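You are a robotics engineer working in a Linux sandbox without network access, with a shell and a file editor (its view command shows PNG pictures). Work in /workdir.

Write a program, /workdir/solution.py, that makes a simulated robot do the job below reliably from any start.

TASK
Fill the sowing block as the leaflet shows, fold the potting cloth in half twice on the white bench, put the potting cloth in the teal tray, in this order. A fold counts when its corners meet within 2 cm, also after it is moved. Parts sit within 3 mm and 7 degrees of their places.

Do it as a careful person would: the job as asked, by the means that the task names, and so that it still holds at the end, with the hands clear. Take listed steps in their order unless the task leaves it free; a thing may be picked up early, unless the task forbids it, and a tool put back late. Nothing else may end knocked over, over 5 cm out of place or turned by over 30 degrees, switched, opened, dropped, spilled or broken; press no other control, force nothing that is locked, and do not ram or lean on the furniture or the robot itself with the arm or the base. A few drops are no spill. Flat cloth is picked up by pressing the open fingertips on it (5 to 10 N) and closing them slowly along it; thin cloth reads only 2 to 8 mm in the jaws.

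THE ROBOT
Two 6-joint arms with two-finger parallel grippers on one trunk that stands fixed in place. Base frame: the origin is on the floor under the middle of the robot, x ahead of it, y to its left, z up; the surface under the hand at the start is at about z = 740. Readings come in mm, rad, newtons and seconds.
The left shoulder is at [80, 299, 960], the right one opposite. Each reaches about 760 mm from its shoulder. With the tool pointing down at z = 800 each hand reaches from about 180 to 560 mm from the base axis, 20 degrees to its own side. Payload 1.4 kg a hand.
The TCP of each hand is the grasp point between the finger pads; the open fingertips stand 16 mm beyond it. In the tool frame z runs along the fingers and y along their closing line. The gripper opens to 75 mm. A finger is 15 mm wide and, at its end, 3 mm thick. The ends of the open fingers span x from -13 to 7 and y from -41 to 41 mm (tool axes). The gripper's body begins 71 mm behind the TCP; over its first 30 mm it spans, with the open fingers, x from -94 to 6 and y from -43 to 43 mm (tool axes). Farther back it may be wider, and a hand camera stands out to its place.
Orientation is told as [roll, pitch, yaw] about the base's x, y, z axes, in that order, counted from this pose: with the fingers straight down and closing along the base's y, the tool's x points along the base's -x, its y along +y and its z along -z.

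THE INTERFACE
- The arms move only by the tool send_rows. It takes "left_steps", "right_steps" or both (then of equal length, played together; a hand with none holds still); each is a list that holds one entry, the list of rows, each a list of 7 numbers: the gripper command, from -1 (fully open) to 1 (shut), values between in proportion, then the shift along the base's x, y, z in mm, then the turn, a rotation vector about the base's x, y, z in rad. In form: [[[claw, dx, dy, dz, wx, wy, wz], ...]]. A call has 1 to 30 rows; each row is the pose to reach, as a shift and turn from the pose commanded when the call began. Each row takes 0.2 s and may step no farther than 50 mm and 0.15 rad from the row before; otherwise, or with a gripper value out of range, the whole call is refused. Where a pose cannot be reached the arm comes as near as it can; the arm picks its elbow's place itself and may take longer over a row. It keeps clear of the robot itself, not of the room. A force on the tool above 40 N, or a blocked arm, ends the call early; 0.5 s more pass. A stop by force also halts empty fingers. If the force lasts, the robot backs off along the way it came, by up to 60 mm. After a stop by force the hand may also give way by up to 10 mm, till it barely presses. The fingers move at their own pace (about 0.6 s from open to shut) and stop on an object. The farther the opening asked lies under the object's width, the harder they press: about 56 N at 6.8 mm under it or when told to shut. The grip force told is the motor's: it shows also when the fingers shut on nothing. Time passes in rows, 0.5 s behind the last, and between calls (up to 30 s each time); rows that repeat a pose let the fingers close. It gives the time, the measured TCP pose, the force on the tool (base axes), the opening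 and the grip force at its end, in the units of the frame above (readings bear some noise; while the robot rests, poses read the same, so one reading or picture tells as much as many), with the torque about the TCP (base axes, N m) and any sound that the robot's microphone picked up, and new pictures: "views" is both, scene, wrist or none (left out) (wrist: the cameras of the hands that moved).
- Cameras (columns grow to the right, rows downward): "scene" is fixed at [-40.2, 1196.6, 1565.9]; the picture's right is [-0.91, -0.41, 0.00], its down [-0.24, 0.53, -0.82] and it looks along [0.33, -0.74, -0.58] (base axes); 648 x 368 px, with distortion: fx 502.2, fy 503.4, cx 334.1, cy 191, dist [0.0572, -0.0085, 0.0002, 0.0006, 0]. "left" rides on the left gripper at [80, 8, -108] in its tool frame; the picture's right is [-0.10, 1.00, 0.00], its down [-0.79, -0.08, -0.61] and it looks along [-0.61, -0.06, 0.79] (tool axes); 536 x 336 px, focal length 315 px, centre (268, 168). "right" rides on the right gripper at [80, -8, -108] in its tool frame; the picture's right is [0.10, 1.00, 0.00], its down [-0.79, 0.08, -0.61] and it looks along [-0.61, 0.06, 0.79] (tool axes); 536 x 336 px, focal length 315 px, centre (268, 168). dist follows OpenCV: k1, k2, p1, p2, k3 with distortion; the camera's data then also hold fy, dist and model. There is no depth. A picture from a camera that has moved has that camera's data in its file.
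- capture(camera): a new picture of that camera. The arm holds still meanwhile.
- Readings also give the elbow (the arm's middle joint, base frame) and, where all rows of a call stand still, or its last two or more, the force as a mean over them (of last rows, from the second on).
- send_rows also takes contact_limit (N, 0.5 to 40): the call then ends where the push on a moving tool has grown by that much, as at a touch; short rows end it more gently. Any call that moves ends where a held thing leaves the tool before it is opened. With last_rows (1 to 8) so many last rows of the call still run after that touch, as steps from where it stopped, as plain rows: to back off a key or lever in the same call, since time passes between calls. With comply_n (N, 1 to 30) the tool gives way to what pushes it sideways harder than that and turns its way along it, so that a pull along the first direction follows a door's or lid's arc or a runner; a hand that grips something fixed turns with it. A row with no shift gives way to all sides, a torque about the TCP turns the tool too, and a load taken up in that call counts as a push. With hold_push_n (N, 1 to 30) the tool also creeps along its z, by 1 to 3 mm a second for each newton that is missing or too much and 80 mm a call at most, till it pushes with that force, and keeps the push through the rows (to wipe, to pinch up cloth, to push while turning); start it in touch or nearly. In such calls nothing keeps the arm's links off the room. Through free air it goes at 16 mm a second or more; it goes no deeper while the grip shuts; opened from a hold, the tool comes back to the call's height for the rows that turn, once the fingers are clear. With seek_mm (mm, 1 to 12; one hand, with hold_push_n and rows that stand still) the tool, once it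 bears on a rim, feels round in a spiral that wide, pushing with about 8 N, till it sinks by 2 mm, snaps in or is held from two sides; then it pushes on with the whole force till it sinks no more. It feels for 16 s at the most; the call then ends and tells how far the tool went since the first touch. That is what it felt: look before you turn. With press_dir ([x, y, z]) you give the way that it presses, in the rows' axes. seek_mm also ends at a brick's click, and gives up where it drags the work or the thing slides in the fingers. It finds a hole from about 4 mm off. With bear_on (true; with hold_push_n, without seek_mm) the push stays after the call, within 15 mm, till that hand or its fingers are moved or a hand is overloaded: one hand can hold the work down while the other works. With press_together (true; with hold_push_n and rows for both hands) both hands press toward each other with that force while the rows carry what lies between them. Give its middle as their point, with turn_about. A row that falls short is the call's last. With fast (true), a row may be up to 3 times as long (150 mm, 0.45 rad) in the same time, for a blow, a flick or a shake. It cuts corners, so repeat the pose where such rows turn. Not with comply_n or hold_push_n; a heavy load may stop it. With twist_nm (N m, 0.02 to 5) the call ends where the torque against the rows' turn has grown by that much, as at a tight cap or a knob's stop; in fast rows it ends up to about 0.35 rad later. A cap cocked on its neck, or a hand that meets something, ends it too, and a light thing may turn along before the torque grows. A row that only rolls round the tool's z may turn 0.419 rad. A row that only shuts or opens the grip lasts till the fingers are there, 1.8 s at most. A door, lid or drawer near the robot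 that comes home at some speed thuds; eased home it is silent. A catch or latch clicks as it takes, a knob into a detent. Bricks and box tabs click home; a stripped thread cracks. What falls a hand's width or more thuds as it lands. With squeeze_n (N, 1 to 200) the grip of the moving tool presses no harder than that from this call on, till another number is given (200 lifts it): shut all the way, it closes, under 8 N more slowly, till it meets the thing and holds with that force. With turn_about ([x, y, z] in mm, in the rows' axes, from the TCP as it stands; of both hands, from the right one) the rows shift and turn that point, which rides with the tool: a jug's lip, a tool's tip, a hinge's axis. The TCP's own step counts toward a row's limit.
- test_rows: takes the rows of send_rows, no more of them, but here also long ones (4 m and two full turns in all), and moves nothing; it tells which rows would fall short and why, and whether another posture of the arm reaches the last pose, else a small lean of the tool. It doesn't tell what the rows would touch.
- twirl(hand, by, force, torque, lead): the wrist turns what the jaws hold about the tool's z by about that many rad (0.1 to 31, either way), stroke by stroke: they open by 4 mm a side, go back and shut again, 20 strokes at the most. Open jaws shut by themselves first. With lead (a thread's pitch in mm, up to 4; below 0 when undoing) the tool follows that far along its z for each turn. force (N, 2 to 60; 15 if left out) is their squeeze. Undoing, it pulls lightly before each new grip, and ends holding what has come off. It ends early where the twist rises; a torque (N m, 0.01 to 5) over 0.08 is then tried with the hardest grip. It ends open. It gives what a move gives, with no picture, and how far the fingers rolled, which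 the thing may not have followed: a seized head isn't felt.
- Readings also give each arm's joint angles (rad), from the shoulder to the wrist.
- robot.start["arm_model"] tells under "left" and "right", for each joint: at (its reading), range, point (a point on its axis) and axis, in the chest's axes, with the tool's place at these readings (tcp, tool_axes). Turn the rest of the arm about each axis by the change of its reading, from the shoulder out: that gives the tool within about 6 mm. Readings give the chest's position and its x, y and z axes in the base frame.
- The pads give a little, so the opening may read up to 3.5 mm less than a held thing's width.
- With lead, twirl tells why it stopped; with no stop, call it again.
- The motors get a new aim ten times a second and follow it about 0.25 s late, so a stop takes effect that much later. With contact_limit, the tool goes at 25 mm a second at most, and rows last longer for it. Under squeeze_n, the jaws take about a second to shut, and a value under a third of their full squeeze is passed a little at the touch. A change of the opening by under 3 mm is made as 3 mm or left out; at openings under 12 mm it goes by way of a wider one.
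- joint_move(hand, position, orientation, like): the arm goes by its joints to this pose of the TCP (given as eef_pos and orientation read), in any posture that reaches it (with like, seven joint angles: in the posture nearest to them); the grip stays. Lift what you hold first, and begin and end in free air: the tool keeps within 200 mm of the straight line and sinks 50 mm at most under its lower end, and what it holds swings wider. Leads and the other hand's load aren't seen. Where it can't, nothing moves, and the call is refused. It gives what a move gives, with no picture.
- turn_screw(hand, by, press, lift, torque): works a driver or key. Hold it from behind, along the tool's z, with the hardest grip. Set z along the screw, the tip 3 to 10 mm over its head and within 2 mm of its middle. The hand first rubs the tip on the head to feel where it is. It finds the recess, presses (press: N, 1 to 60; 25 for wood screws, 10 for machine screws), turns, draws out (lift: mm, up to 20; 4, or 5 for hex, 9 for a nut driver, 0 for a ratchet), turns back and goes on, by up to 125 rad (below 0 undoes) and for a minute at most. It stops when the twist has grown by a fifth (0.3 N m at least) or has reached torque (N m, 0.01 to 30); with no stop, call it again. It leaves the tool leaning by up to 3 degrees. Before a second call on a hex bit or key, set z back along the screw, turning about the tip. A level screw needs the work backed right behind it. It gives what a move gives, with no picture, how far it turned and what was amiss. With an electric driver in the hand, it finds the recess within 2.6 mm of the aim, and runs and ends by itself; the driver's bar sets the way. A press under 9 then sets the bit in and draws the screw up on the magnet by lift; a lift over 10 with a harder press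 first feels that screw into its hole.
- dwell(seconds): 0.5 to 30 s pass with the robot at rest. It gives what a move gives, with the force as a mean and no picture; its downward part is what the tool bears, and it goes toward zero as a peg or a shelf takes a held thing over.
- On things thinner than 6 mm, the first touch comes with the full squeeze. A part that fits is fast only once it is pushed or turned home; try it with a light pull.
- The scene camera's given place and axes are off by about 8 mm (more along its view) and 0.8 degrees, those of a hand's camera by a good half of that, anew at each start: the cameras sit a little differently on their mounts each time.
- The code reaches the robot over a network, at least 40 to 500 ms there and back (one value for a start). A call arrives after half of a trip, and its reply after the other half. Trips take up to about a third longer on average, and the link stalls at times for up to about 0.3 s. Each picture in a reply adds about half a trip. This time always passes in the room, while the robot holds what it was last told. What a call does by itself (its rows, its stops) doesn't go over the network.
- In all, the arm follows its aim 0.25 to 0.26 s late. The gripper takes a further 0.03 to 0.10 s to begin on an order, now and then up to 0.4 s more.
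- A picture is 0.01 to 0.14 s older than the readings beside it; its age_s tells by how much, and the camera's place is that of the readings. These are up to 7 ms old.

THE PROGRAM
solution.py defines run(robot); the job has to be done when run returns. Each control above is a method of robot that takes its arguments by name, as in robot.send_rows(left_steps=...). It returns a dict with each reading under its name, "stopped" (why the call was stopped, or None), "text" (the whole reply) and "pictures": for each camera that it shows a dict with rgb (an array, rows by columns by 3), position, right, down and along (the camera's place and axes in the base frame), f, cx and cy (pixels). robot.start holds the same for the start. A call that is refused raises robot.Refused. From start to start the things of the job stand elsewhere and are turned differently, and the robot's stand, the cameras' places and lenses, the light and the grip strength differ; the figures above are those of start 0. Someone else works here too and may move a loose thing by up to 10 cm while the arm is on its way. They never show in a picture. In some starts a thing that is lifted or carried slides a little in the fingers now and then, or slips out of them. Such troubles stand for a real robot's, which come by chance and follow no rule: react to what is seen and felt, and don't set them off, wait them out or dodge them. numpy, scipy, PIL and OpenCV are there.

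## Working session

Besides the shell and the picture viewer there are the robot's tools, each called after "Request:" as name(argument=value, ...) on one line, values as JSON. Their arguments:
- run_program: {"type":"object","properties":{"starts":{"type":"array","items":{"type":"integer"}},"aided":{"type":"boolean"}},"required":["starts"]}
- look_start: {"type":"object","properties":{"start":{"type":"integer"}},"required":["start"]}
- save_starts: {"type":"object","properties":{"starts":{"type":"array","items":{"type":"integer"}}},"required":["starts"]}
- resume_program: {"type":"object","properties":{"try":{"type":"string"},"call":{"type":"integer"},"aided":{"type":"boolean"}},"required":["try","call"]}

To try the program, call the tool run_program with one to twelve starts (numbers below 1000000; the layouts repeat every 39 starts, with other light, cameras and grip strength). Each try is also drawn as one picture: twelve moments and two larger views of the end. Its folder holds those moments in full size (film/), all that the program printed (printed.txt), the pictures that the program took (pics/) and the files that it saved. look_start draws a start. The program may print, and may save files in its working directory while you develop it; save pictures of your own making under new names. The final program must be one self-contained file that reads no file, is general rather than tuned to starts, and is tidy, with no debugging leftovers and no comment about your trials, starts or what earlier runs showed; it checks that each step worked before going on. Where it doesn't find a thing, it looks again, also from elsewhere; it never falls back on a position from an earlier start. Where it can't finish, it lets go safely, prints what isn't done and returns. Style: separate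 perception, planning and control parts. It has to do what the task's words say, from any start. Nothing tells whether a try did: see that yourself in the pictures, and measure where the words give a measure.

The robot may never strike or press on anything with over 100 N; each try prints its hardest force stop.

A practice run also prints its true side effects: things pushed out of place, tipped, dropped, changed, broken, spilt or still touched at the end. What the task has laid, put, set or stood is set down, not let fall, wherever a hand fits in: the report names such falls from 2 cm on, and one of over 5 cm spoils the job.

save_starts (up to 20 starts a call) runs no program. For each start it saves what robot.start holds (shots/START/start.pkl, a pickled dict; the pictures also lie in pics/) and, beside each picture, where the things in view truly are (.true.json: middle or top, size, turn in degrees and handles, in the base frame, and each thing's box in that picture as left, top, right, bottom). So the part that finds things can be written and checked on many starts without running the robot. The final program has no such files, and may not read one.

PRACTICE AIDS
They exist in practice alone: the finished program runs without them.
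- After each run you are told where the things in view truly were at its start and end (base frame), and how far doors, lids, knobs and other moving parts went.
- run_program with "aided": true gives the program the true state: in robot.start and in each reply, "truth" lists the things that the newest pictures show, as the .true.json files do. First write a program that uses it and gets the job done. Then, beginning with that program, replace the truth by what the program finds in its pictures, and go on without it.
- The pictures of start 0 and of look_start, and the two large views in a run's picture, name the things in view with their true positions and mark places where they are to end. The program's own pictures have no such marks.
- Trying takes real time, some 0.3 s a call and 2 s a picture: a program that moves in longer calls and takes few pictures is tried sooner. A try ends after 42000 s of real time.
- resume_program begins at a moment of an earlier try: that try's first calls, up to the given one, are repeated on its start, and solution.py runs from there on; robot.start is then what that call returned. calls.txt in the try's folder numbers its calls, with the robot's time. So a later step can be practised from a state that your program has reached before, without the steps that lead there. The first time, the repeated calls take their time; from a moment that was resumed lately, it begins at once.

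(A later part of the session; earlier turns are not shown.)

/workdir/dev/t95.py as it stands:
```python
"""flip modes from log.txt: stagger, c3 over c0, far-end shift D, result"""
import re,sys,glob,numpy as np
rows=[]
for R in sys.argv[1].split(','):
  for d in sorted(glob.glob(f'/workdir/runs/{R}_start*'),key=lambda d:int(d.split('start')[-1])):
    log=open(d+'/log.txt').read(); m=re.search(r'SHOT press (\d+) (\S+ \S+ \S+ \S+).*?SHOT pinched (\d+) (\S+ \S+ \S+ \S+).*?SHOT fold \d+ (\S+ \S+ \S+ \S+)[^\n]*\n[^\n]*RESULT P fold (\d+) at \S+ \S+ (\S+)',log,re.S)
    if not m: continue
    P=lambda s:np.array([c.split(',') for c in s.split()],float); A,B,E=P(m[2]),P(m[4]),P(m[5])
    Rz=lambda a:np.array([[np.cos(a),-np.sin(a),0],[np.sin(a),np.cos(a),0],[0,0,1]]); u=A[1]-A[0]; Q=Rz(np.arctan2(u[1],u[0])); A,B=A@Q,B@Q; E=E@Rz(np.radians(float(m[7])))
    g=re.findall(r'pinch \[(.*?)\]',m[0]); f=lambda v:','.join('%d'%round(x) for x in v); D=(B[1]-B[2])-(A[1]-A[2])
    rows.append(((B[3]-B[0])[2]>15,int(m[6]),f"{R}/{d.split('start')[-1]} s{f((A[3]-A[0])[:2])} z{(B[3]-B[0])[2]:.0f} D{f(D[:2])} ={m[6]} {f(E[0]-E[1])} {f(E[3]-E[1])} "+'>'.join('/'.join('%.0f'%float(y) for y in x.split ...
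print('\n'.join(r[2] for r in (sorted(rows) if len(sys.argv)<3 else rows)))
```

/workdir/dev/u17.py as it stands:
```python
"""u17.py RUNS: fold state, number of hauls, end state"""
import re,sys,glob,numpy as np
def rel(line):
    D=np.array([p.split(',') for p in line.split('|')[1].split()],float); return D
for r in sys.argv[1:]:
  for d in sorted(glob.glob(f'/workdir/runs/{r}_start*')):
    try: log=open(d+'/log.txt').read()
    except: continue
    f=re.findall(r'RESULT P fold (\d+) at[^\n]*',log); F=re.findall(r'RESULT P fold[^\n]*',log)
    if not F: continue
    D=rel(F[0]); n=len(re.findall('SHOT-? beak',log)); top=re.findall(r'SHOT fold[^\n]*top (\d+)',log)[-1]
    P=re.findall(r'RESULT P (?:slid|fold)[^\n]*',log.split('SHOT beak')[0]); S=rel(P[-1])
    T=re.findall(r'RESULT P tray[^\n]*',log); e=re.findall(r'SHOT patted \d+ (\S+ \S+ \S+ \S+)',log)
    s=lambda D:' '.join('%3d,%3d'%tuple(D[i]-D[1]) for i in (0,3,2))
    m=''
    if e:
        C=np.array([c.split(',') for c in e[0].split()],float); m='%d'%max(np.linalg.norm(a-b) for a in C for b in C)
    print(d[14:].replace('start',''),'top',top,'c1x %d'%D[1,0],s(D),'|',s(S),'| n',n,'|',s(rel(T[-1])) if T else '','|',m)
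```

Request:
run_program(starts=[314,315,316,320,323,324,325,328,329,331,333,334], aided=true)

```text
start 314: the program ran to its end; ended at 1133 s after 610 calls; force stops 0; side effects: none; picture: runs/119_start314/film.png
truly, at the start (base frame, mm): sowing block middle [602.0, 335.0, 754.0], turned -88.0 degrees; red seed tube middle [461.0, 261.0, 769.0], turned 18.0 degrees; yellow seed tube middle [381.0, 247.0, 769.0], turned -112.0 degrees; blue seed tube middle [480.0, 395.0, 769.0], turned -179.0 degrees; green seed tube middle [518.0, 515.0, 769.0], turned -113.0 degrees; purple seed tube middle [424.0, 319.0, 769.0], turned -180.0 degrees; soil tamper middle [424.0, 428.0, 775.0], turned -5.0 degrees; dust blower middle [399.0, 518.0, 782.0], turned 89.0 degrees; leaf brush middle [368.0, 426.0, 781.0], turned -34.0 degrees; dropper bottle middle [464.0, 210.0, 780.0], turned 21.0 degrees; seedling dibber middle [325.0, 114.0, 784.0], turned -52.0 degrees; potting cloth middle [538.0, 19.0, 741.0], its own corners [[355.0, 180.0, 742.0], [369.0, -144.0, 741.0], [712.0, -135.0, 741.0], [698.0, 189.0, 741.0]], 100% lying open; white bench top [648.0, 50.0, 740.0], turned -90.0 degrees; teal tray top [562.0, -343.0, 744.0], turned -69.0 degrees
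truly, at the end (base frame, mm): sowing block middle [602.0, 335.0, 754.0], turned -88.0 degrees; red seed tube middle [630.0, 438.0, 779.0], turned 97.0 degrees; yellow seed tube middle [631.0, 386.0, 779.0], turned -103.0 degrees; blue seed tube middle [634.0, 336.0, 779.0], turned -178.0 degrees; green seed tube middle [635.0, 285.0, 779.0], turned -141.0 degrees; purple seed tube middle [637.0, 234.0, 779.0], turned 170.0 degrees; soil tamper middle [569.0, 436.0, 785.0], turned 10.0 degrees; dust blower middle [570.0, 385.0, 792.0], turned 65.0 degrees; leaf brush middle [572.0, 333.0, 791.0], turned 17.0 degrees; dropper bottle middle [575.0, 284.0, 790.0], turned 102.0 degrees; seedling dibber middle [575.0, 232.0, 794.0], turned -24.0 degrees; potting cloth middle [569.0, -342.0, 749.0], its own corners [[472.0, -290.0, 760.0], [474.0, -294.0, 745.0], [472.0, -290.0, 747.0], [479.0, -284.0, 757.0]], 27% lying open; white bench top [648.0, 50.0, 740.0], turned -90.0 degrees; teal tray top [562.0, -343.0, 744.0], turned -69.0 degrees; teal tray middle [562.0, -343.0, 752.0], turned -69.0 degrees
Done: the block is filled, and the cloth lies in the tray, folded twice.

start 315: the program ran to its end; ended at 1328 s after 671 calls; force stops 0; side effects: none; picture: runs/119_start315/film.png
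truly, at the start (base frame, mm): sowing block middle [620.0, 237.0, 754.0], turned -78.0 degrees; red seed tube middle [362.0, 106.0, 769.0], turned 5.0 degrees; yellow seed tube middle [404.0, 225.0, 769.0], turned 6.0 degrees; blue seed tube middle [446.0, 348.0, 769.0], turned -156.0 degrees; green seed tube middle [444.0, 278.0, 769.0], turned -95.0 degrees; purple seed tube middle [445.0, 454.0, 769.0], turned -73.0 degrees; soil tamper middle [346.0, 217.0, 775.0], turned -75.0 degrees; dust blower middle [454.0, 172.0, 782.0], turned -94.0 degrees; leaf brush middle [466.0, 86.0, 781.0], turned 8.0 degrees; dropper bottle middle [316.0, 311.0, 780.0], turned -7.0 degrees; seedling dibber middle [342.0, 430.0, 784.0], turned 23.0 degrees; potting cloth middle [522.0, -131.0, 741.0], its own corners [[336.0, 26.0, 742.0], [357.0, -297.0, 741.0], [699.0, -281.0, 741.0], [679.0, 42.0, 741.0]], 100% lying open; white bench top [598.0, -100.0, 740.0], turned -90.0 degrees; teal tray top [581.0, -505.0, 744.0], turned -109.0 degrees; black point tile middle [301.0, 806.0, 766.0], turned -90.0 degrees; price rail middle [370.0, 890.0, 753.0], turned -90.0 degrees
truly, at the end (base frame, mm): sowing block middle [620.0, 237.0, 754.0], turned -78.0 degrees; yellow seed tube middle [640.0, 293.0, 779.0], turned 28.0 degrees; blue seed tube middle [649.0, 243.0, 779.0], turned -159.0 degrees; green seed tube middle [660.0, 193.0, 779.0], turned -91.0 degrees; purple seed tube middle [670.0, 143.0, 779.0], turned -119.0 degrees; potting cloth middle [580.0, -505.0, 749.0], its own corners [[527.0, -404.0, 758.0], [531.0, -411.0, 745.0], [532.0, -406.0, 747.0], [538.0, -404.0, 758.0]], 27% lying open; white bench top [598.0, -100.0, 740.0], turned -90.0 degrees; teal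 tray top [581.0, -505.0, 744.0], turned -109.0 degrees; teal tray middle [581.0, -505.0, 752.0], turned -109.0 degrees
Done: the block is filled, and the cloth lies in the tray, folded twice.

start 316: the program ran to its end; ended at 1117 s after 649 calls; force stops 0; side effects: none; picture: runs/119_start316/film.png
truly, at the start (base frame, mm): sowing block middle [640.0, 317.0, 754.0], turned 103.0 degrees; red seed tube middle [322.0, 334.0, 769.0], turned -155.0 degrees; yellow seed tube middle [511.0, 337.0, 769.0], turned -98.0 degrees; blue seed tube middle [417.0, 260.0, 769.0], turned -171.0 degrees; green seed tube middle [488.0, 155.0, 769.0], turned 128.0 degrees; purple seed tube middle [367.0, 372.0, 769.0], turned -169.0 degrees; soil tamper middle [490.0, 445.0, 775.0], turned -178.0 degrees; dust blower middle [432.0, 391.0, 782.0], turned -17.0 degrees; leaf brush middle [383.0, 324.0, 781.0], turned 15.0 degrees; dropper bottle middle [510.0, 256.0, 780.0], turned -64.0 degrees; seedling dibber middle [381.0, 465.0, 784.0], turned -51.0 degrees; potting cloth middle [552.0, -37.0, 741.0], its own corners [[358.0, 109.0, 742.0], [396.0, -212.0, 741.0], [737.0, -177.0, 741.0], [699.0, 144.0, 741.0]], 100% lying open; white bench top [648.0, 0.0, 740.0], turned -90.0 degrees; teal tray top [618.0, -393.0, 744.0], turned -75.0 degrees
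truly, at the end (base frame, mm): sowing block middle [640.0, 317.0, 754.0], turned 103.0 degrees; red seed tube middle [634.0, 210.0, 779.0], turned 109.0 degrees; yellow seed tube middle [623.0, 260.0, 779.0], turned -117.0 degrees; blue seed tube middle [612.0, 310.0, 779.0], turned -164.0 degrees; green seed tube middle [600.0, 359.0, 779.0], turned 153.0 degrees; purple seed tube middle [589.0, 409.0, 779.0], turned 99.0 degrees; soil tamper middle [691.0, 223.0, 785.0], turned 166.0 degrees; dust blower middle [680.0, 273.0, 792.0], turned -43.0 degrees; leaf brush middle [669.0, 324.0, 791.0], turned 13.0 degrees; dropper bottle middle [657.0, 373.0, 790.0], turned -41.0 degrees; seedling dibber middle [646.0, 423.0, 794.0], turned -67.0 degrees; potting cloth middle [607.0, -389.0, 749.0], its own corners [[506.0, -342.0, 758.0], [510.0, -343.0, 745.0], [508.0, -338.0, 747.0], [509.0, -336.0, 754.0]], 27% lying open; white bench top [648.0, 0.0, 740.0], turned -90.0 degrees; teal tray top [618.0, -393.0, 744.0], turned -75.0 degrees; teal tray middle [618.0, -393.0, 752.0], turned -75.0 degrees
Done: the block is filled, and the cloth lies in the tray, folded twice.

start 320: the program ran to its end; ended at 1015 s after 615 calls; force stops 0; side effects: none; picture: runs/119_start320/film.png
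truly, at the start (base frame, mm): sowing block middle [572.0, 481.0, 754.0], turned 84.0 degrees; red seed tube middle [485.0, 300.0, 769.0], turned 88.0 degrees; yellow seed tube middle [426.0, 532.0, 769.0], turned 159.0 degrees; blue seed tube middle [401.0, 412.0, 769.0], turned -118.0 degrees; green seed tube middle [307.0, 241.0, 769.0], turned -166.0 degrees; purple seed tube middle [451.0, 342.0, 769.0], turned 86.0 degrees; soil tamper middle [380.0, 591.0, 775.0], turned 0.0 degrees; dust blower middle [526.0, 246.0, 782.0], turned -178.0 degrees; leaf brush middle [453.0, 252.0, 781.0], turned 46.0 degrees; dropper bottle middle [335.0, 298.0, 780.0], turned 165.0 degrees; seedling dibber middle [417.0, 473.0, 784.0], turned 37.0 degrees; potting cloth middle [498.0, -3.0, 741.0], its own corners [[322.0, 165.0, 742.0], [323.0, -159.0, 741.0], [666.0, -163.0, 741.0], [664.0, 160.0, 741.0]], 100% lying open; white bench top [598.0, 50.0, 740.0], turned -90.0 degrees; teal tray top [540.0, -359.0, 744.0], turned -84.0 degrees
truly, at the end (base frame, mm): sowing block middle [572.0, 481.0, 754.0], turned 84.0 degrees; red seed tube middle [533.0, 383.0, 779.0], turned -2.0 degrees; yellow seed tube middle [537.0, 434.0, 779.0], turned -177.0 degrees; blue seed tube middle [543.0, 485.0, 779.0], turned -95.0 degrees; green seed tube middle [547.0, 536.0, 779.0], turned -146.0 degrees; purple seed tube middle [551.0, 585.0, 779.0], turned 110.0 degrees; soil tamper middle [592.0, 376.0, 785.0], turned -64.0 degrees; dust blower middle [596.0, 427.0, 792.0], turned -157.0 degrees; leaf brush middle [601.0, 478.0, 791.0], turned 111.0 degrees; dropper bottle middle [608.0, 529.0, 790.0], turned -112.0 degrees; seedling dibber middle [610.0, 580.0, 794.0],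 turned 37.0 degrees; potting cloth middle [534.0, -361.0, 749.0], its own corners [[443.0, -295.0, 758.0], [445.0, -301.0, 745.0], [443.0, -298.0, 747.0], [449.0, -293.0, 757.0]], 26% lying open; teal tray top [540.0, -359.0, 744.0], turned -84.0 degrees; teal tray middle [540.0, -359.0, 752.0], turned -84.0 degrees
Done: the block is filled, and the cloth lies in the tray, folded twice.

start 323: the program ran to its end; ended at 1321 s after 633 calls; force stops 0; side effects: none; picture: runs/119_start323/film.png
truly, at the start (base frame, mm): sowing block middle [598.0, 336.0, 754.0], turned -72.0 degrees; red seed tube middle [437.0, 446.0, 769.0], turned 99.0 degrees; yellow seed tube middle [401.0, 359.0, 769.0], turned -3.0 degrees; blue seed tube middle [552.0, 142.0, 769.0], turned 13.0 degrees; green seed tube middle [464.0, 218.0, 769.0], turned -7.0 degrees; purple seed tube middle [344.0, 147.0, 769.0], turned 26.0 degrees; soil tamper middle [332.0, 318.0, 775.0], turned -93.0 degrees; dust blower middle [287.0, 375.0, 782.0], turned 103.0 degrees; leaf brush middle [390.0, 304.0, 781.0], turned -36.0 degrees; dropper bottle middle [473.0, 120.0, 780.0], turned 164.0 degrees; seedling dibber middle [300.0, 211.0, 784.0], turned 17.0 degrees; potting cloth middle [457.0, -96.0, 741.0], its own corners [[272.0, 62.0, 742.0], [291.0, -261.0, 741.0], [633.0, -247.0, 741.0], [614.0, 76.0, 741.0]], 100% lying open; white bench top [598.0, -50.0, 740.0], turned -90.0 degrees; teal tray top [582.0, -432.0, 744.0], turned -78.0 degrees
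truly, at the end (base frame, mm): sowing block middle [598.0, 336.0, 754.0], turned -72.0 degrees; red seed tube middle [597.0, 443.0, 779.0], turned 92.0 degrees; yellow seed tube middle [612.0, 395.0, 779.0], turned -43.0 degrees; seedling dibber middle [601.0, 230.0, 794.0], turned 60.0 degrees; potting cloth middle [581.0, -426.0, 749.0], its own corners [[490.0, -359.0, 759.0], [492.0, -364.0, 745.0], [492.0, -359.0, 747.0], [497.0, -357.0, 756.0]], 27% lying open; teal tray top [582.0, -432.0, 744.0], turned -78.0 degrees; teal tray middle [582.0, -432.0, 752.0], turned -78.0 degrees
Done: the block is filled, and the cloth lies in the tray, folded twice.

start 324: the program ran to its end; ended at 2514 s after 952 calls; force stops 0; side effects: none; picture: runs/119_start324/film.png
truly, at the start (base frame, mm): sowing block middle [676.0, 299.0, 754.0], turned -73.0 degrees; red seed tube middle [481.0, 439.0, 769.0], turned 110.0 degrees; yellow seed tube middle [379.0, 232.0, 769.0], turned 161.0 degrees; blue seed tube middle [474.0, 162.0, 769.0], turned 109.0 degrees; green seed tube middle [332.0, 110.0, 769.0], turned 102.0 degrees; purple seed tube middle [336.0, 291.0, 769.0], turned 71.0 degrees; soil tamper middle [529.0, 166.0, 775.0], turned 84.0 degrees; dust blower middle [478.0, 251.0, 782.0], turned -126.0 degrees; leaf brush middle [537.0, 346.0, 781.0], turned -121.0 degrees; dropper bottle middle [431.0, 111.0, 780.0], turned -172.0 degrees; seedling dibber middle [367.0, 346.0, 784.0], turned 129.0 degrees; potting cloth middle [532.0, -103.0, 741.0], its own corners [[341.0, 47.0, 742.0], [373.0, -275.0, 741.0], [714.0, -247.0, 741.0], [682.0, 75.0, 741.0]], 100% lying open; white bench top [648.0, -50.0, 740.0], turned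 -90.0 degrees; teal tray top [624.0, -404.0, 744.0], turned -89.0 degrees
truly, at the end (base frame, mm): sowing block middle [728.0, 325.0, 754.0], turned -80.0 degrees; red seed tube middle [739.0, 430.0, 779.0], turned 78.0 degrees; yellow seed tube middle [748.0, 380.0, 779.0], turned 145.0 degrees; blue seed tube middle [757.0, 329.0, 779.0], turned 125.0 degrees; green seed tube middle [334.0, 513.0, 769.0], turned -143.0 degrees; purple seed tube middle [618.0, 217.0, 752.0], turned 73.0 degrees; soil tamper middle [529.0, 166.0, 775.0], turned 84.0 degrees; leaf brush middle [537.0, 346.0, 781.0], turned -121.0 degrees; dropper bottle middle [431.0, 111.0, 780.0], turned -172.0 degrees; seedling dibber middle [367.0, 346.0, 784.0], turned 129.0 degrees; potting cloth middle [532.0, -103.0, 741.0], its own corners [[341.0, 47.0, 742.0], [373.0, -275.0, 741.0], [714.0, -247.0, 741.0], [682.0, 75.0, 741.0]], 100% lying open; white bench top [648.0, -50.0, 740.0], turned -90.0 degrees; teal tray top [624.0, -404.0, 744.0], turned -89.0 degrees; teal tray middle [624.0, -404.0, 752.0], turned -89.0 degrees
Stopped: the purple seed tube was not found. Not done: fill the sowing block; fold the cloth in half; fold it in half again; put the cloth in the teal tray.

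start 325: the program ran to its end; ended at 1059 s after 649 calls; force stops 0; side effects: none; picture: runs/119_start325/film.png
truly, at the start (base frame, mm): sowing block middle [623.0, 280.0, 754.0], turned -88.0 degrees; red seed tube middle [672.0, 474.0, 769.0], turned 107.0 degrees; yellow seed tube middle [474.0, 239.0, 769.0], turned 177.0 degrees; blue seed tube middle [526.0, 207.0, 769.0], turned 41.0 degrees; green seed tube middle [496.0, 316.0, 769.0], turned -158.0 degrees; purple seed tube middle [453.0, 480.0, 769.0], turned 36.0 degrees; soil tamper middle [341.0, 192.0, 775.0], turned -159.0 degrees; dust blower middle [434.0, 379.0, 782.0], turned -24.0 degrees; leaf brush middle [400.0, 163.0, 781.0], turned -118.0 degrees; dropper bottle middle [465.0, 160.0, 780.0], turned 138.0 degrees; seedling dibber middle [386.0, 468.0, 784.0], turned -163.0 degrees; potting cloth middle [562.0, -51.0, 741.0], its own corners [[371.0, 99.0, 742.0], [403.0, -223.0, 741.0], [744.0, -195.0, 741.0], [712.0, 127.0, 741.0]], 100% lying open; white bench top [648.0, 0.0, 740.0], turned -90.0 degrees; teal tray top [611.0, -352.0, 744.0], turned -95.0 degrees
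truly, at the end (base frame, mm): sowing block middle [623.0, 280.0, 754.0], turned -88.0 degrees; red seed tube middle [649.0, 383.0, 779.0], turned 89.0 degrees; yellow seed tube middle [652.0, 331.0, 779.0], turned 179.0 degrees; blue seed tube middle [653.0, 280.0, 779.0], turned 51.0 degrees; green seed tube middle [656.0, 230.0, 779.0], turned -157.0 degrees; purple seed tube middle [658.0, 179.0, 779.0], turned 9.0 degrees; soil tamper middle [589.0, 381.0, 785.0], turned -99.0 degrees; dust blower middle [592.0, 330.0, 792.0], turned -33.0 degrees; leaf brush middle [593.0, 279.0, 791.0], turned -160.0 degrees; dropper bottle middle [596.0, 227.0, 790.0], turned 89.0 degrees; seedling dibber middle [596.0, 177.0, 794.0], turned 155.0 degrees; potting cloth middle [611.0, -357.0, 749.0], its own corners [[534.0, -273.0, 758.0], [539.0, -279.0, 745.0], [536.0, -275.0, 747.0], [543.0, -272.0, 757.0]], 26% lying open; white bench top [648.0, 0.0, 740.0], turned -90.0 degrees; teal tray top [611.0, -352.0, 744.0], turned -95.0 degrees; teal tray middle [611.0, -352.0, 752.0], turned -95.0 degrees
Done: the block is filled, and the cloth lies in the tray, folded twice.

start 328: the program ran to its end; ended at 1079 s after 663 calls; force stops 0; side effects: none; picture: runs/119_start328/film.png
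truly, at the start (base frame, mm): sowing block middle [499.0, 247.0, 754.0], turned -96.0 degrees; yellow seed tube middle [308.0, 392.0, 769.0], turned 50.0 degrees; blue seed tube middle [356.0, 390.0, 769.0], turned -172.0 degrees; green seed tube middle [210.0, 452.0, 769.0], turned -107.0 degrees; soil tamper middle [307.0, 143.0, 775.0], turned 129.0 degrees; dust blower middle [359.0, 301.0, 782.0], turned -43.0 degrees; leaf brush middle [221.0, 356.0, 781.0], turned 102.0 degrees; dropper bottle middle [277.0, 293.0, 780.0], turned -9.0 degrees; seedling dibber middle [312.0, 219.0, 784.0], turned -116.0 degrees; potting cloth middle [379.0, -95.0, 741.0], its own corners [[187.0, 54.0, 742.0], [221.0, -268.0, 741.0], [562.0, -238.0, 741.0], [528.0, 84.0, 741.0]], 100% lying open; white bench top [498.0, -50.0, 740.0], turned -90.0 degrees; teal tray top [497.0, -458.0, 744.0], turned -101.0 degrees
truly, at the end (base frame, mm): sowing block middle [499.0, 247.0, 754.0], turned -96.0 degrees; blue seed tube middle [530.0, 243.0, 779.0], turned 164.0 degrees; dust blower middle [476.0, 300.0, 792.0], turned -42.0 degrees; leaf brush middle [470.0, 251.0, 791.0], turned -54.0 degrees; dropper bottle middle [464.0, 200.0, 790.0], turned -110.0 degrees; seedling dibber middle [458.0, 148.0, 794.0], turned -109.0 degrees; potting cloth middle [495.0, -459.0, 749.0], its own corners [[423.0, -370.0, 758.0], [425.0, -378.0, 745.0], [425.0, -372.0, 747.0], [431.0, -371.0, 757.0]], 27% lying open; teal tray top [497.0, -458.0, 744.0], turned -101.0 degrees; teal tray middle [497.0, -458.0, 752.0], turned -101.0 degrees
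Done: the block is filled, and the cloth lies in the tray, folded twice.

start 329: the program ran to its end; ended at 1249 s after 620 calls; force stops 0; side effects: none; picture: runs/119_start329/film.png
truly, at the start (base frame, mm): sowing block middle [620.0, 345.0, 754.0], turned -100.0 degrees; red seed tube middle [294.0, 320.0, 769.0], turned 41.0 degrees; yellow seed tube middle [381.0, 230.0, 769.0], turned -63.0 degrees; blue seed tube middle [484.0, 370.0, 769.0], turned -92.0 degrees; green seed tube middle [477.0, 245.0, 769.0], turned -123.0 degrees; purple seed tube middle [367.0, 401.0, 769.0], turned -76.0 degrees; soil tamper middle [497.0, 452.0, 775.0], turned 3.0 degrees; dust blower middle [426.0, 569.0, 782.0], turned 173.0 degrees; leaf brush middle [421.0, 389.0, 781.0], turned 39.0 degrees; dropper bottle middle [421.0, 513.0, 780.0], turned 159.0 degrees; seedling dibber middle [293.0, 245.0, 784.0], turned 176.0 degrees; potting cloth middle [510.0, 3.0, 741.0], its own corners [[342.0, 178.0, 742.0], [328.0, -145.0, 741.0], [670.0, -165.0, 741.0], [684.0, 158.0, 741.0]], 100% lying open; white bench top [598.0, 50.0, 740.0], turned -90.0 degrees; teal tray top [577.0, -361.0, 744.0], turned -120.0 degrees
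truly, at the end (base frame, mm): sowing block middle [620.0, 345.0, 754.0], turned -100.0 degrees; red seed tube middle [668.0, 439.0, 779.0], turned 80.0 degrees; yellow seed tube middle [660.0, 390.0, 779.0], turned -61.0 degrees; blue seed tube middle [650.0, 339.0, 779.0], turned -88.0 degrees; green seed tube middle [642.0, 290.0, 779.0], turned -126.0 degrees; purple seed tube middle [633.0, 239.0, 779.0], turned -70.0 degrees; soil tamper middle [608.0, 450.0, 785.0], turned 23.0 degrees; dust blower middle [601.0, 401.0, 792.0], turned 127.0 degrees; leaf brush middle [591.0, 350.0, 791.0], turned 92.0 degrees; dropper bottle middle [583.0, 301.0, 790.0], turned 177.0 degrees; seedling dibber middle [572.0, 250.0, 794.0], turned -146.0 degrees; potting cloth middle [563.0, -360.0, 749.0], its own corners [[506.0, -261.0, 759.0], [514.0, -266.0, 745.0], [513.0, -261.0, 747.0], [513.0, -260.0, 757.0]], 27% lying open; white bench top [598.0, 50.0, 740.0], turned -90.0 degrees; teal tray top [577.0, -361.0, 744.0], turned -120.0 degrees; teal tray middle [577.0, -361.0, 752.0], turned -120.0 degrees
Done: the block is filled, and the cloth lies in the tray, folded twice.

start 331: the program ran to its end; ended at 1424 s after 702 calls; force stops 0; side effects: none; picture: runs/119_start331/film.png
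truly, at the start (base frame, mm): sowing block middle [643.0, 310.0, 754.0], turned -115.0 degrees; red seed tube middle [376.0, 455.0, 769.0], turned -39.0 degrees; yellow seed tube middle [581.0, 500.0, 769.0], turned -144.0 degrees; blue seed tube middle [403.0, 367.0, 769.0], turned 50.0 degrees; green seed tube middle [350.0, 283.0, 769.0], turned -101.0 degrees; purple seed tube middle [396.0, 198.0, 769.0], turned -60.0 degrees; soil tamper middle [493.0, 510.0, 775.0], turned 77.0 degrees; dust blower middle [498.0, 388.0, 782.0], turned -178.0 degrees; leaf brush middle [422.0, 255.0, 781.0], turned 124.0 degrees; dropper bottle middle [488.0, 255.0, 780.0], turned -4.0 degrees; seedling dibber middle [472.0, 313.0, 784.0], turned 42.0 degrees; potting cloth middle [523.0, -50.0, 741.0], its own corners [[351.0, 122.0, 742.0], [344.0, -201.0, 741.0], [687.0, -215.0, 741.0], [694.0, 109.0, 741.0]], 100% lying open; white bench top [648.0, 0.0, 740.0], turned -90.0 degrees; teal tray top [565.0, -404.0, 744.0], turned -120.0 degrees
truly, at the end (base frame, mm): sowing block middle [643.0, 310.0, 754.0], turned -115.0 degrees; red seed tube middle [713.0, 388.0, 779.0], turned -97.0 degrees; yellow seed tube middle [692.0, 342.0, 779.0], turned 169.0 degrees; blue seed tube middle [671.0, 297.0, 779.0], turned 38.0 degrees; green seed tube middle [649.0, 250.0, 779.0], turned -111.0 degrees; purple seed tube middle [627.0, 204.0, 779.0], turned -52.0 degrees; soil tamper middle [659.0, 416.0, 785.0], turned 85.0 degrees; dust blower middle [638.0, 369.0, 792.0], turned -173.0 degrees; leaf brush middle [616.0, 321.0, 791.0], turned -176.0 degrees; dropper bottle middle [595.0, 276.0, 790.0], turned 39.0 degrees; seedling dibber middle [571.0, 230.0, 794.0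], turned 33.0 degrees; potting cloth middle [539.0, -18.0, 742.0], its own corners [[359.0, 25.0, 741.0], [674.0, 94.0, 741.0], [676.0, 97.0, 743.0], [363.0, 21.0, 743.0]], 53% lying open; white bench top [648.0, 0.0, 740.0], turned -90.0 degrees; teal tray top [565.0, -404.0, 744.0], turned -120.0 degrees; teal tray middle [565.0, -404.0, 752.0], turned -120.0 degrees
Stopped: the cloth does not get folded a second time. Not done: fold it in half again; put the cloth in the teal tray.

start 333: the program ran to its end; ended at 1039 s after 648 calls; force stops 0; side effects: none; picture: runs/119_start333/film.png
truly, at the start (base frame, mm): sowing block middle [612.0, 335.0, 754.0], turned -94.0 degrees; red seed tube middle [494.0, 226.0, 769.0], turned -112.0 degrees; yellow seed tube middle [308.0, 340.0, 769.0], turned -166.0 degrees; blue seed tube middle [474.0, 394.0, 769.0], turned 92.0 degrees; green seed tube middle [363.0, 479.0, 769.0], turned 91.0 degrees; purple seed tube middle [433.0, 273.0, 769.0], turned -38.0 degrees; soil tamper middle [433.0, 333.0, 775.0], turned 121.0 degrees; dust blower middle [317.0, 173.0, 782.0], turned 145.0 degrees; leaf brush middle [392.0, 387.0, 781.0], turned -93.0 degrees; dropper bottle middle [430.0, 156.0, 780.0], turned 169.0 degrees; seedling dibber middle [490.0, 284.0, 784.0], turned -67.0 degrees; potting cloth middle [454.0, -41.0, 741.0], its own corners [[289.0, 137.0, 742.0], [269.0, -186.0, 741.0], [611.0, -213.0, 741.0], [631.0, 110.0, 741.0]], 100% lying open; white bench top [598.0, 0.0, 740.0], turned -90.0 degrees
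truly, at the end (base frame, mm): sowing block middle [612.0, 335.0, 754.0], turned -94.0 degrees; red seed tube middle [648.0, 434.0, 779.0], turned -119.0 degrees; soil tamper middle [588.0, 440.0, 785.0], turned 161.0 degrees; seedling dibber middle [574.0, 236.0, 794.0], turned -72.0 degrees; potting cloth middle [459.0, -352.0, 749.0], its own corners [[415.0, -247.0, 758.0], [416.0, -253.0, 745.0], [415.0, -248.0, 747.0], [424.0, -250.0, 756.0]], 27% lying open; white bench top [598.0, 0.0, 740.0], turned -90.0 degrees; teal tray top [470.0, -364.0, 744.0], turned -122.0 degrees; teal tray middle [470.0, -364.0, 752.0], turned -122.0 degrees
Done: the block is filled, and the cloth lies in the tray, folded twice.

start 334: the program ran to its end; ended at 1168 s after 677 calls; force stops 0; side effects: none; picture: runs/119_start334/film.png
truly, at the start (base frame, mm): sowing block middle [524.0, 335.0, 754.0], turned -103.0 degrees; red seed tube middle [318.0, 181.0, 769.0], turned 82.0 degrees; yellow seed tube middle [335.0, 387.0, 769.0], turned -125.0 degrees; blue seed tube middle [379.0, 241.0, 769.0], turned 100.0 degrees; green seed tube middle [250.0, 411.0, 769.0], turned 127.0 degrees; purple seed tube middle [373.0, 514.0, 769.0], turned -48.0 degrees; soil tamper middle [398.0, 427.0, 775.0], turned 16.0 degrees; dust blower middle [292.0, 258.0, 782.0], turned -63.0 degrees; leaf brush middle [320.0, 441.0, 781.0], turned -5.0 degrees; dropper bottle middle [215.0, 329.0, 780.0], turned 140.0 degrees; seedling dibber middle [395.0, 348.0, 784.0], turned 174.0 degrees; potting cloth middle [404.0, -34.0, 741.0], its own corners [[218.0, 123.0, 742.0], [238.0, -200.0, 741.0], [581.0, -185.0, 741.0], [561.0, 138.0, 741.0]], 100%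 lying open; white bench top [498.0, 0.0, 740.0], turned -90.0 degrees; sowing leaflet middle [732.0, 300.0, 873.0], turned -90.0 degrees
truly, at the end (base frame, mm): sowing block middle [524.0, 335.0, 754.0], turned -103.0 degrees; red seed tube middle [578.0, 428.0, 779.0], turned 170.0 degrees; yellow seed tube middle [566.0, 378.0, 779.0], turned -43.0 degrees; blue seed tube middle [555.0, 328.0, 779.0], turned 114.0 degrees; green seed tube middle [542.0, 279.0, 779.0], turned 105.0 degrees; potting cloth middle [408.0, -385.0, 750.0], its own corners [[341.0, -294.0, 757.0], [353.0, -297.0, 745.0], [349.0, -294.0, 747.0], [350.0, -290.0, 757.0]], 27% lying open; white bench top [498.0, 0.0, 740.0], turned -90.0 degrees; teal tray top [417.0, -391.0, 744.0], turned -106.0 degrees; teal tray middle [417.0, -391.0, 752.0], turned -106.0 degrees
Done: the block is filled, and the cloth lies in the tray, folded twice.
```

```bash
cd /workdir/dev; cp -r ../src src_119; python3 u17.py 119; for d in ../runs/119_*; do echo -n "${d##*start}: "; grep -h " bite " $d/log.txt | awk '{printf "%s ",$NF}'; echo; done; python3 t95.py 119 x;  grep  "haul\|slide\|SETBACK\|flip\|RESULT" ../runs/119_start331/log.txt | cut -c1-150
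```

```text
119_314 top 39 c1x 69   3, -2   6, -7   3,  2 |   3, -2   6, -7   4,  1 | n 1 |   4,  1   9, -7   5,  1 | 16
119_315 top 31 c1x 67   3,  4   7, -6   4,  2 |   3,  4   8, -4   4,  2 | n 1 |   2,  6   8, -4   5,  2 | 16
119_316 top 25 c1x 74  -2, -1   4, -4   4,  1 |  -4, -1   4, -4   4,  1 | n 1 |   1,  4   7, -1   5,  0 | 13
119_320 top 25 c1x 69   7, -4   7, -4   3,  2 |   3, -1   6, -4   2,  3 | n 1 |   5,  2   8, -5   4,  2 | 14
119_323 top 36 c1x 73  -3,  1   3, -4   3,  2 |  -2,  1   3, -5   5,  2 | n 1 |   3,  2   7, -5   5,  1 | 15
119_325 top 31 c1x 68   4,  4   6, -3   3,  4 |   5,  3   7, -4   4,  3 | n 1 |   4,  6   7, -3   4,  3 | 15
119_328 top 24 c1x 72   4,  0   5, -7   5,  2 |   4,  1   7, -6   6,  2 | n 1 |   6,  3   8, -6   6,  1 | 15
119_329 top 26 c1x 71  -2,  7   5,  1   4,  3 |  -3,  6   4,  1   3,  3 | n 1 |   2,  9   5,  3   3,  2 | 16
119_333 top 27 c1x 74   0,  1   3, -7   2,  3 |   0,  1   3, -7   3,  3 | n 1 |   5,  3   6, -6   5,  3 | 14
119_334 top 42 c1x 74  -6, 10   2,  3  -2,  6 |  -6, 10   1,  3  -3,  6 | n 1 |  -2, 13   5,  5   2,  5 | 17
314: 0.6 
315: -1.1 -2.3 2.2 -0.9 
316: 3.7 -0.9 
320: -2.1 -1.1 
323: -2.4 -0.4 
324: 
325: -1.5 -0.5 
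328: -5.3 -0.9 
329: -2.5 0.1 
331: 
333: -3.4 -2.1 -1.7 0.6 
334: -2.6 0.4 
119/314 s5,-4 z4 D0,0 =15 3,-2,13 6,-7,12 5/8
119/315 s5,-1 z3 D0,0 =15 3,4,10 7,-5,12 6/4
119/316 s6,-2 z17 D1,0 =13 -2,-1,13 4,-4,9 7/8
119/320 s4,-4 z4 D1,0 =15 7,-4,13 7,-4,11 5/4
119/323 s6,-3 z5 D-1,1 =13 -2,1,13 3,-5,12 7/3
119/325 s4,-4 z3 D-1,0 =14 4,4,13 6,-3,12 4/3
119/328 s5,-2 z4 D0,0 =15 4,0,13 6,-7,12 6/8
119/329 s4,-4 z3 D0,1 =17 -2,7,15 5,1,12 6/3
119/333 s6,-4 z3 D0,1 =14 0,1,14 4,-7,12 5/4
119/334 s6,-4 z3 D6,-5 =17 -6,10,12 2,3,13 7/7
[428 784s] RESULT O start 0 at 521 -47 -1 | -174,164 -173,-159 170,-164 169,160
[459 870s] RESULT S fold 6 at 386 -42 1 | 86,166 79,-157 82,-160 81,163
[459 870s] flip inf False
[459 870s] slide 1 0.1 [538. -20. 103.] [ 539.  -19.  102.   -2. -105.  -74.   -1.   48.]
[481 924s] RESULT S slid 6 at 544 -10 97 | 84,165 79,-154 81,-158 80,162
[481 924s] flip 7.0 [370, 53, 7, -50, 0, 0, 27, -1, -3, 28, 13, -23, 30, 0, 0, 18, -3, -11, 17, -5, -3, 21]
[481 924s] slide 0 0.0 [538. -20. 103.] [ 537.  -20.  103.   28.  103. 3558.   -0.   -0.]
[503 982s] RESULT S slid 6 at 540 -18 104 | 85,166 76,-157 79,-160 80,163
[503 982s] flip 7.0 [359, 24, 14, -48, 0, 0, 28, 1, -7, 28, 1, -21, 29, -1, 0, 20, 1, -7, 18, -10, -3, 23]
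[503 982s] slide 1 0.0 [538. -20. 103.] [537. -19. 104. -16.  65.  36.  -0.  -0.]
[525 1032s] RESULT S slid 6 at 540 -18 104 | 85,167 78,-157 80,-159 80,164
[525 1032s] flip 7.0 [359, 24, 14, -45, 0, 0, 28, 2, -7, 26, 3, -22, 30, 0, 0, 20, -1, 6, 19, -17, -14, 24]
[525 1032s] slide 1 0.0 [538. -20. 103.] [538. -20. 103. -35.  81.  -4.   1.  -0.]
[545 1079s] RESULT S slid 6 at 540 -17 104 | 85,167 76,-157 79,-159 80,164
[545 1079s] flip 7.0 [359, 24, 14, -49, 0, 0, 28, 0, -1, 28, 1, -22, 30, -1, 0, 19, -2, -11, 18, -10, -3, 22]
[545 1079s] slide 1 0.0 [538. -20. 103.] [537. -19. 104. -17.  65.  34.  -0.  -0.]
[566 1126s] RESULT S slid 6 at 540 -19 104 | 85,166 78,-157 80,-160 80,163
[566 1126s] flip 7.0 [359, 24, 14, -46, 0, 0, 29, -2, -4, 28, 3, -23, 31, 0, 0, 18, 1, 6, 18, -18, -14, 23]
[566 1126s] slide 1 0.0 [538. -20. 103.] [538. -20. 104. -18.  70.  33.  -0.  -0.]
[587 1176s] RESULT S slid 6 at 541 -19 104 | 85,167 79,-156 81,-159 81,164
[587 1176s] flip 7.0 [359, 23, 14, -45, 1, 0, 28, -3, -22, 27, 2, -21, 29, -1, 0, 21, -4, -8, 20, -10, -3, 23]
[587 1176s] slide 1 0.0 [538. -20. 103.] [538. -20. 103.  -6.  67.  32.   0.   0.]
[609 1227s] RESULT S slid 7 at 540 -18 104 | 85,167 78,-157 80,-159 80,163
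[609 1227s] flip 7.0 [359, 24, 14, -48, 1, 0, 28, 2, -4, 28, 2, -23, 31, -1, 0, 17, -2, -11, 18, -11, -3, 20]
[609 1227s] slide 1 0.0 [538. -20. 103.] [538. -20. 104. -33.  83.  -6.   1.  -0.]
[632 1276s] RESULT S slid 6 at 540 -18 104 | 85,166 77,-157 79,-159 80,163
[632 1276s] flip 7.0 [359, 24, 14, -47, 0, 0, 27, 0, -1, 27, 2, -21, 29, -1, 0, 19, -1, -11, 18, -10, -3, 22]
[632 1276s] slide 1 0.0 [538. -20. 103.] [537. -19. 104. -17.  66.  35.  -0.  -0.]
[655 1329s] RESULT S slid 6 at 541 -18 104 | 85,166 78,-156 80,-159 80,163
[655 1329s] flip 7.0 [359, 24, 14, -46, 0, 0, 27, -1, 0, 26, 3, -23, 30, 0, 0, 18, -3, -9, 19, -11, -3, 22]
[655 1329s] slide 1 0.0 [538. -20. 103.] [ 538.  -20.  103.  -20.   64. 5938.   -0.    0.]
[678 1374s] RESULT S slid 6 at 540 -17 104 | 85,165 76,-157 78,-160 80,163
[678 1374s] flip 7.0 [359, 24, 14, -48, 0, 0, 28, -2, 0, 28, 1, -22, 30, -1, 0, 19, -1, -9, 18, -10, -3, 22]
[678 1374s] slide 1 0.0 [538. -20. 103.] [537. -19. 104. -17.  64.  34.  -0.  -0.]
[700 1418s] RESULT S slid 6 at 541 -18 104 | 85,166 78,-156 80,-159 80,164
```

```bash
cd /workdir; grep -i "TROUBLE\|take \|put \|block again\|SLID" runs/119_start324/log.txt | cut -c1-150 | head -70
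```

```text
[76 168s] take blue seed tube [474.16 160.03 789.75] yaw -19 slant 45 room 17 gap 42.4
[89 195s] put blue seed tube True [705.13 306.84 799.79] yaw 11 slant 46 room 23
[107 223s] take yellow seed tube [378.66 230.17 791.28] yaw 28 slant 45 room 28 gap 42.4
[119 245s]   slid? [ 3.39 -0.49 -5.31  0.05  5.03 -0.05] 0.58 
[120 245s] put yellow seed tube True [687.97 356.93 799.08] yaw 25 slant 45 room 12
[137 274s] take red seed tube [481.77 438.47 790.03] yaw 18 slant 40 room 26 gap 42.4
[151 296s] put red seed tube True [673.72 405.96 798.55] yaw 0 slant 40 room 10
[168 322s] take purple seed tube [336.57 289.74 790.58] yaw 48 slant 50 room 33 gap 42.4
[181 345s] put purple seed tube True [732.33 208.47 799.19] yaw -8 slant 50 room 23
[197 375s] TROUBLE the purple seed tube does not go into its hole
[200 376s] put purple seed tube True [731.58 208.47 798.72] yaw -8 slant 50 room 22
[218 411s] TROUBLE the purple seed tube does not go into its hole
[221 412s] put purple seed tube True [732.4  209.8  798.32] yaw -8 slant 50 room 22
[224 417s]   slid? [ 0.75 -0.03 -2.47  0.07 -0.08 -0.08] 0.77 
[228 425s]   slid? [ 1.75 -0.06 -5.09 -0.02  4.77  0.02] 0.69 
[246 482s] take green seed tube [331.96 107.48 791.06] yaw -55 slant 50 room 41 gap 42.4
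[259 504s] put green seed tube True [715.82 257.71 797.56] yaw 16 slant 50 room 10
[262 510s] TROUBLE the block is not where it was
[265 516s] block again [728.   325.06 768.27] 0.93 420
[308 631s] put green seed tube False [330.   510.   787.64] yaw 58 slant 50 room 37
[321 656s] TROUBLE the hand cannot get at the purple seed tube
[324 680s] block again [728.06 323.95 766.3 ] 0.9 432
[364 788s] TROUBLE the hand cannot get at the purple seed tube
[367 825s] block again [727.71 326.31 766.96] 0.92 436
[406 926s] TROUBLE the hand cannot get at the purple seed tube
[409 963s] block again [727.94 327.11 766.78] 0.91 479
[464 1116s] TROUBLE the hand cannot get at the purple seed tube
[467 1151s] block again [728.16 327.03 767.25] 0.89 484
[555 1385s] TROUBLE the purple seed tube was not found
[558 1389s] block again [728.51 324.78 767.4 ] 0.89 476
[627 1592s] TROUBLE the hand cannot get at the purple seed tube
[630 1622s] block again [728.45 323.48 766.23] 0.92 500
[685 1763s] TROUBLE the hand cannot get at the purple seed tube
[688 1796s] block again [728.19 326.39 767.03] 0.9 445
[773 2031s] TROUBLE the purple seed tube was not found
[776 2035s] block again [728.49 325.37 767.21] 0.9 471
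[861 2267s] TROUBLE the purple seed tube was not found
[864 2272s] block again [728.43 326.47 765.73] 0.91 512
[951 2510s] TROUBLE the purple seed tube was not found
```

```bash
cd /workdir; awk '/^\[168 /,/^\[308 /' runs/119_start324/log.txt | grep -v "found" | cut -c1-140 | head -90
```

```text
[168 322s] take purple seed tube [336.57 289.74 790.58] yaw 48 slant 50 room 33 gap 42.4
[171 329s]   refit purple seed tube [ 1.24 -0.01 -0.13  0.36 -0.01  0.  ] 0.67 0.65 121
[175 336s]   refit purple seed tube [ 4.15  5.51  0.21  1.04 -0.22  0.  ] 0.66 0.64 97
[176 338s]    settle [0.08 0.56 0.64] [-0.07 -0.35  0.05]
[177 340s]   gap 22.3 held [38.5   0.   31.81]
[180 345s]   held [ 3.5   0.02 -5.37  0.01  0.   -0.02] 0.97 22.3
[181 345s] put purple seed tube True [732.33 208.47 799.19] yaw -8 slant 50 room 23
[184 350s]   held [ 0.21  0.08 -0.53  0.07  0.   -0.09] 0.84 22.3
[184 350s]   block [ 2.14  0.52 -0.43 -0.03 -0.01  0.03] 0.93 391
[188 358s]   held [ 0.09 -0.3  -0.74  0.02  0.   -0.02] 0.83 22.3
[188 358s]   block [-2.87 -0.51 -0.47  0.03  0.09 -0.05] 0.75 65
[188 358s]    settle [-2.87  2.01 -5.66] [ 1.95  1.11 -3.28]
[189 360s]    settle [-4.57  3.68 -6.74] [ 2.35  1.48 -3.85]
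[190 362s]    settle [-2.55  5.09 -6.67] [ 2.29  1.11 -3.91]
[191 364s]    settle [-2.34  5.5  -6.83] [ 2.52  1.03 -3.83]
[192 365s]    settle [-2.83  5.6  -7.07] [ 2.54  1.15 -3.79]
[193 367s]    settle [-2.54  5.02 -6.53] [ 2.46  1.09 -4.01]
[195 370s]   down 6 0 [3.56 4.59 7.11] [-7.5  0.8  5.8]
[196 371s]   down -3 0.0 [ 9.28  2.34 17.87] [3.5 0.1 6.1]
[197 375s] TROUBLE the purple seed tube does not go into its hole
[199 376s]   held [ 0.19 -0.26 -0.97  0.04  0.   -0.05] 0.86 22.3
[200 376s] put purple seed tube True [731.58 208.47 798.72] yaw -8 slant 50 room 22
[203 381s]   held [ 0.5  -0.18 -1.21  0.14  0.   -0.16] 0.79 22.3
[203 381s]   block [ 2.53  2.8  -0.02  0.02  0.01  0.24] 0.9 386
[208 389s]   held [ 0.64 -0.3  -1.82  0.03  0.   -0.04] 0.84 22.3
[208 389s]   block [-2.07 -1.71 -0.39  0.01  0.1  -0.01] 0.75 60
[208 389s]    settle [-1.39  6.14 -1.35] [ 2.13  0.88 -3.26]
[209 391s]    settle [-3.    4.64 -5.61] [ 2.45  1.32 -3.82]
[210 393s]    settle [-1.    2.25 -5.32] [ 1.77  0.79 -4.46]
[211 394s]    settle [-1.86  2.87 -6.11] [ 2.    1.04 -4.27]
[212 396s]    settle [-1.69  5.19 -6.76] [ 2.33  1.05 -3.87]
[213 398s]    settle [-2.43  4.57 -5.66] [ 2.36  1.19 -3.66]
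[215 401s]   down 6 0 [3.84 3.58 9.91] [ 6.6 -0.9  4.6]
[216 404s]   down 6 2.5 [7.85 3.25 9.92] [4.1 0.2 3.7]
[217 407s]   down 6 5 [ 8.05  3.05 10.31] [ 7.7 -0.6  5. ]
[218 411s] TROUBLE the purple seed tube does not go into its hole
[220 412s]   held [ 0.57 -0.31 -2.05 -0.02  0.    0.02] 0.76 22.3
[221 412s] put purple seed tube True [732.4  209.8  798.32] yaw -8 slant 50 room 22
[224 417s]   held [ 0.81 -0.02 -2.58  0.07 -0.   -0.09] 0.7 22.3
[224 417s]   slid? [ 0.75 -0.03 -2.47  0.07 -0.08 -0.08] 0.77 
[224 417s]   block [ 2.28  1.49  0.01 -0.01  0.02 -0.01] 0.9 387
[228 425s]   held [ 1.09 -0.09 -5.05 -0.    0.    0.01] 0.67 22.3
[228 425s]   slid? [ 1.75 -0.06 -5.09 -0.02  4.77  0.02] 0.69 
[228 425s]   block [-3.76 -2.2  -0.52  0.03  0.11 -0.18] 0.62 69
[228 425s]    settle [-6.73  5.62 -4.35] [ 1.88  0.84 -3.38]
[229 428s]    settle [-10.82   6.33  -8.91] [ 2.42  1.73 -3.94]
[230 430s]    settle [-7.45  5.5  -3.71] [ 2.39  0.97 -3.65]
[231 432s]    settle [-8.2   7.42 -5.64] [ 2.6   0.99 -3.79]
[232 433s]    settle [-14.42   7.29  -4.78] [ 2.16 -0.22 -3.69]
[233 436s]    settle [-53.76  12.3   -4.36] [ 2.26 -0.7  -3.5 ]
[236 449s] STOP ["left (row 7: the arm would meet the robot's body; short by 8.0 mm and 0.0 rad)"]
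[236 449s]   down 6 0 [-384.49   53.23  -12.46] [ 3.2 -0.2  1.4]
[240 472s]   down -3 0.0 [-106.97   10.8   -21.48] [-12.7  -0.5  11. ]
[244 476s]   refit purple seed tube hidden
[246 482s] take green seed tube [331.96 107.48 791.06] yaw -55 slant 50 room 41 gap 42.4
[249 488s]   refit green seed tube [ 0.19 -1.2   0.01 -0.3  -0.19  0.  ] 0.67 0.76 121
[253 495s]   refit green seed tube [ 0.72 -0.84  0.72  0.75  0.52 -0.  ] 0.52 0.62 107
[254 497s]    settle [ 0.55 -0.52 -0.73] [-0.26  0.7  -0.29]
[255 499s]   gap 23.2 held [36.94  0.   31.08]
[258 504s]   held [ 0.05  0.31 -1.17 -0.07 -0.    0.09] 0.98 23.2
[259 504s] put green seed tube True [715.82 257.71 797.56] yaw 16 slant 50 room 10
[262 510s]   held [ 0.17  0.6  -1.28 -0.1  -0.    0.11] 0.79 23.2
[262 510s]   block [ 5.49 -0.26  0.3  -0.04 -0.01  0.4 ] 0.05 330
[262 510s] TROUBLE the block is not where it was
[265 516s] block again [728.   325.06 768.27] 0.93 420
[274 532s] seated blue seed tube [ 2.65 -0.07 -1.79  0.61 -0.34 -0.  ] 0.53 0.57
[274 532s] seated yellow seed tube [ 2.34  1.3  -2.66  0.73 -0.43 -0.  ] 0.42 0.5
[274 532s] seated red seed tube [ 2.37  1.62 -2.27  0.38 -0.25  0.  ] 0.42 0.47
[274 532s] seated purple seed tube [-0.74 -0.31 -1.73  0.09 -0.21 -0.  ] 0.17 0.13
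[279 542s] STOP ['left (row 1: joint 4 at its end (1 is at the shoulder); short by 11.0 mm and 0.035 rad)']
[307 631s]   held [ 0.17  0.26 -1.19 -0.04 -0.    0.04] 0.89 23.2
[308 631s] put green seed tube False [330.   510.   787.64] yaw 58 slant 50 room 37
```

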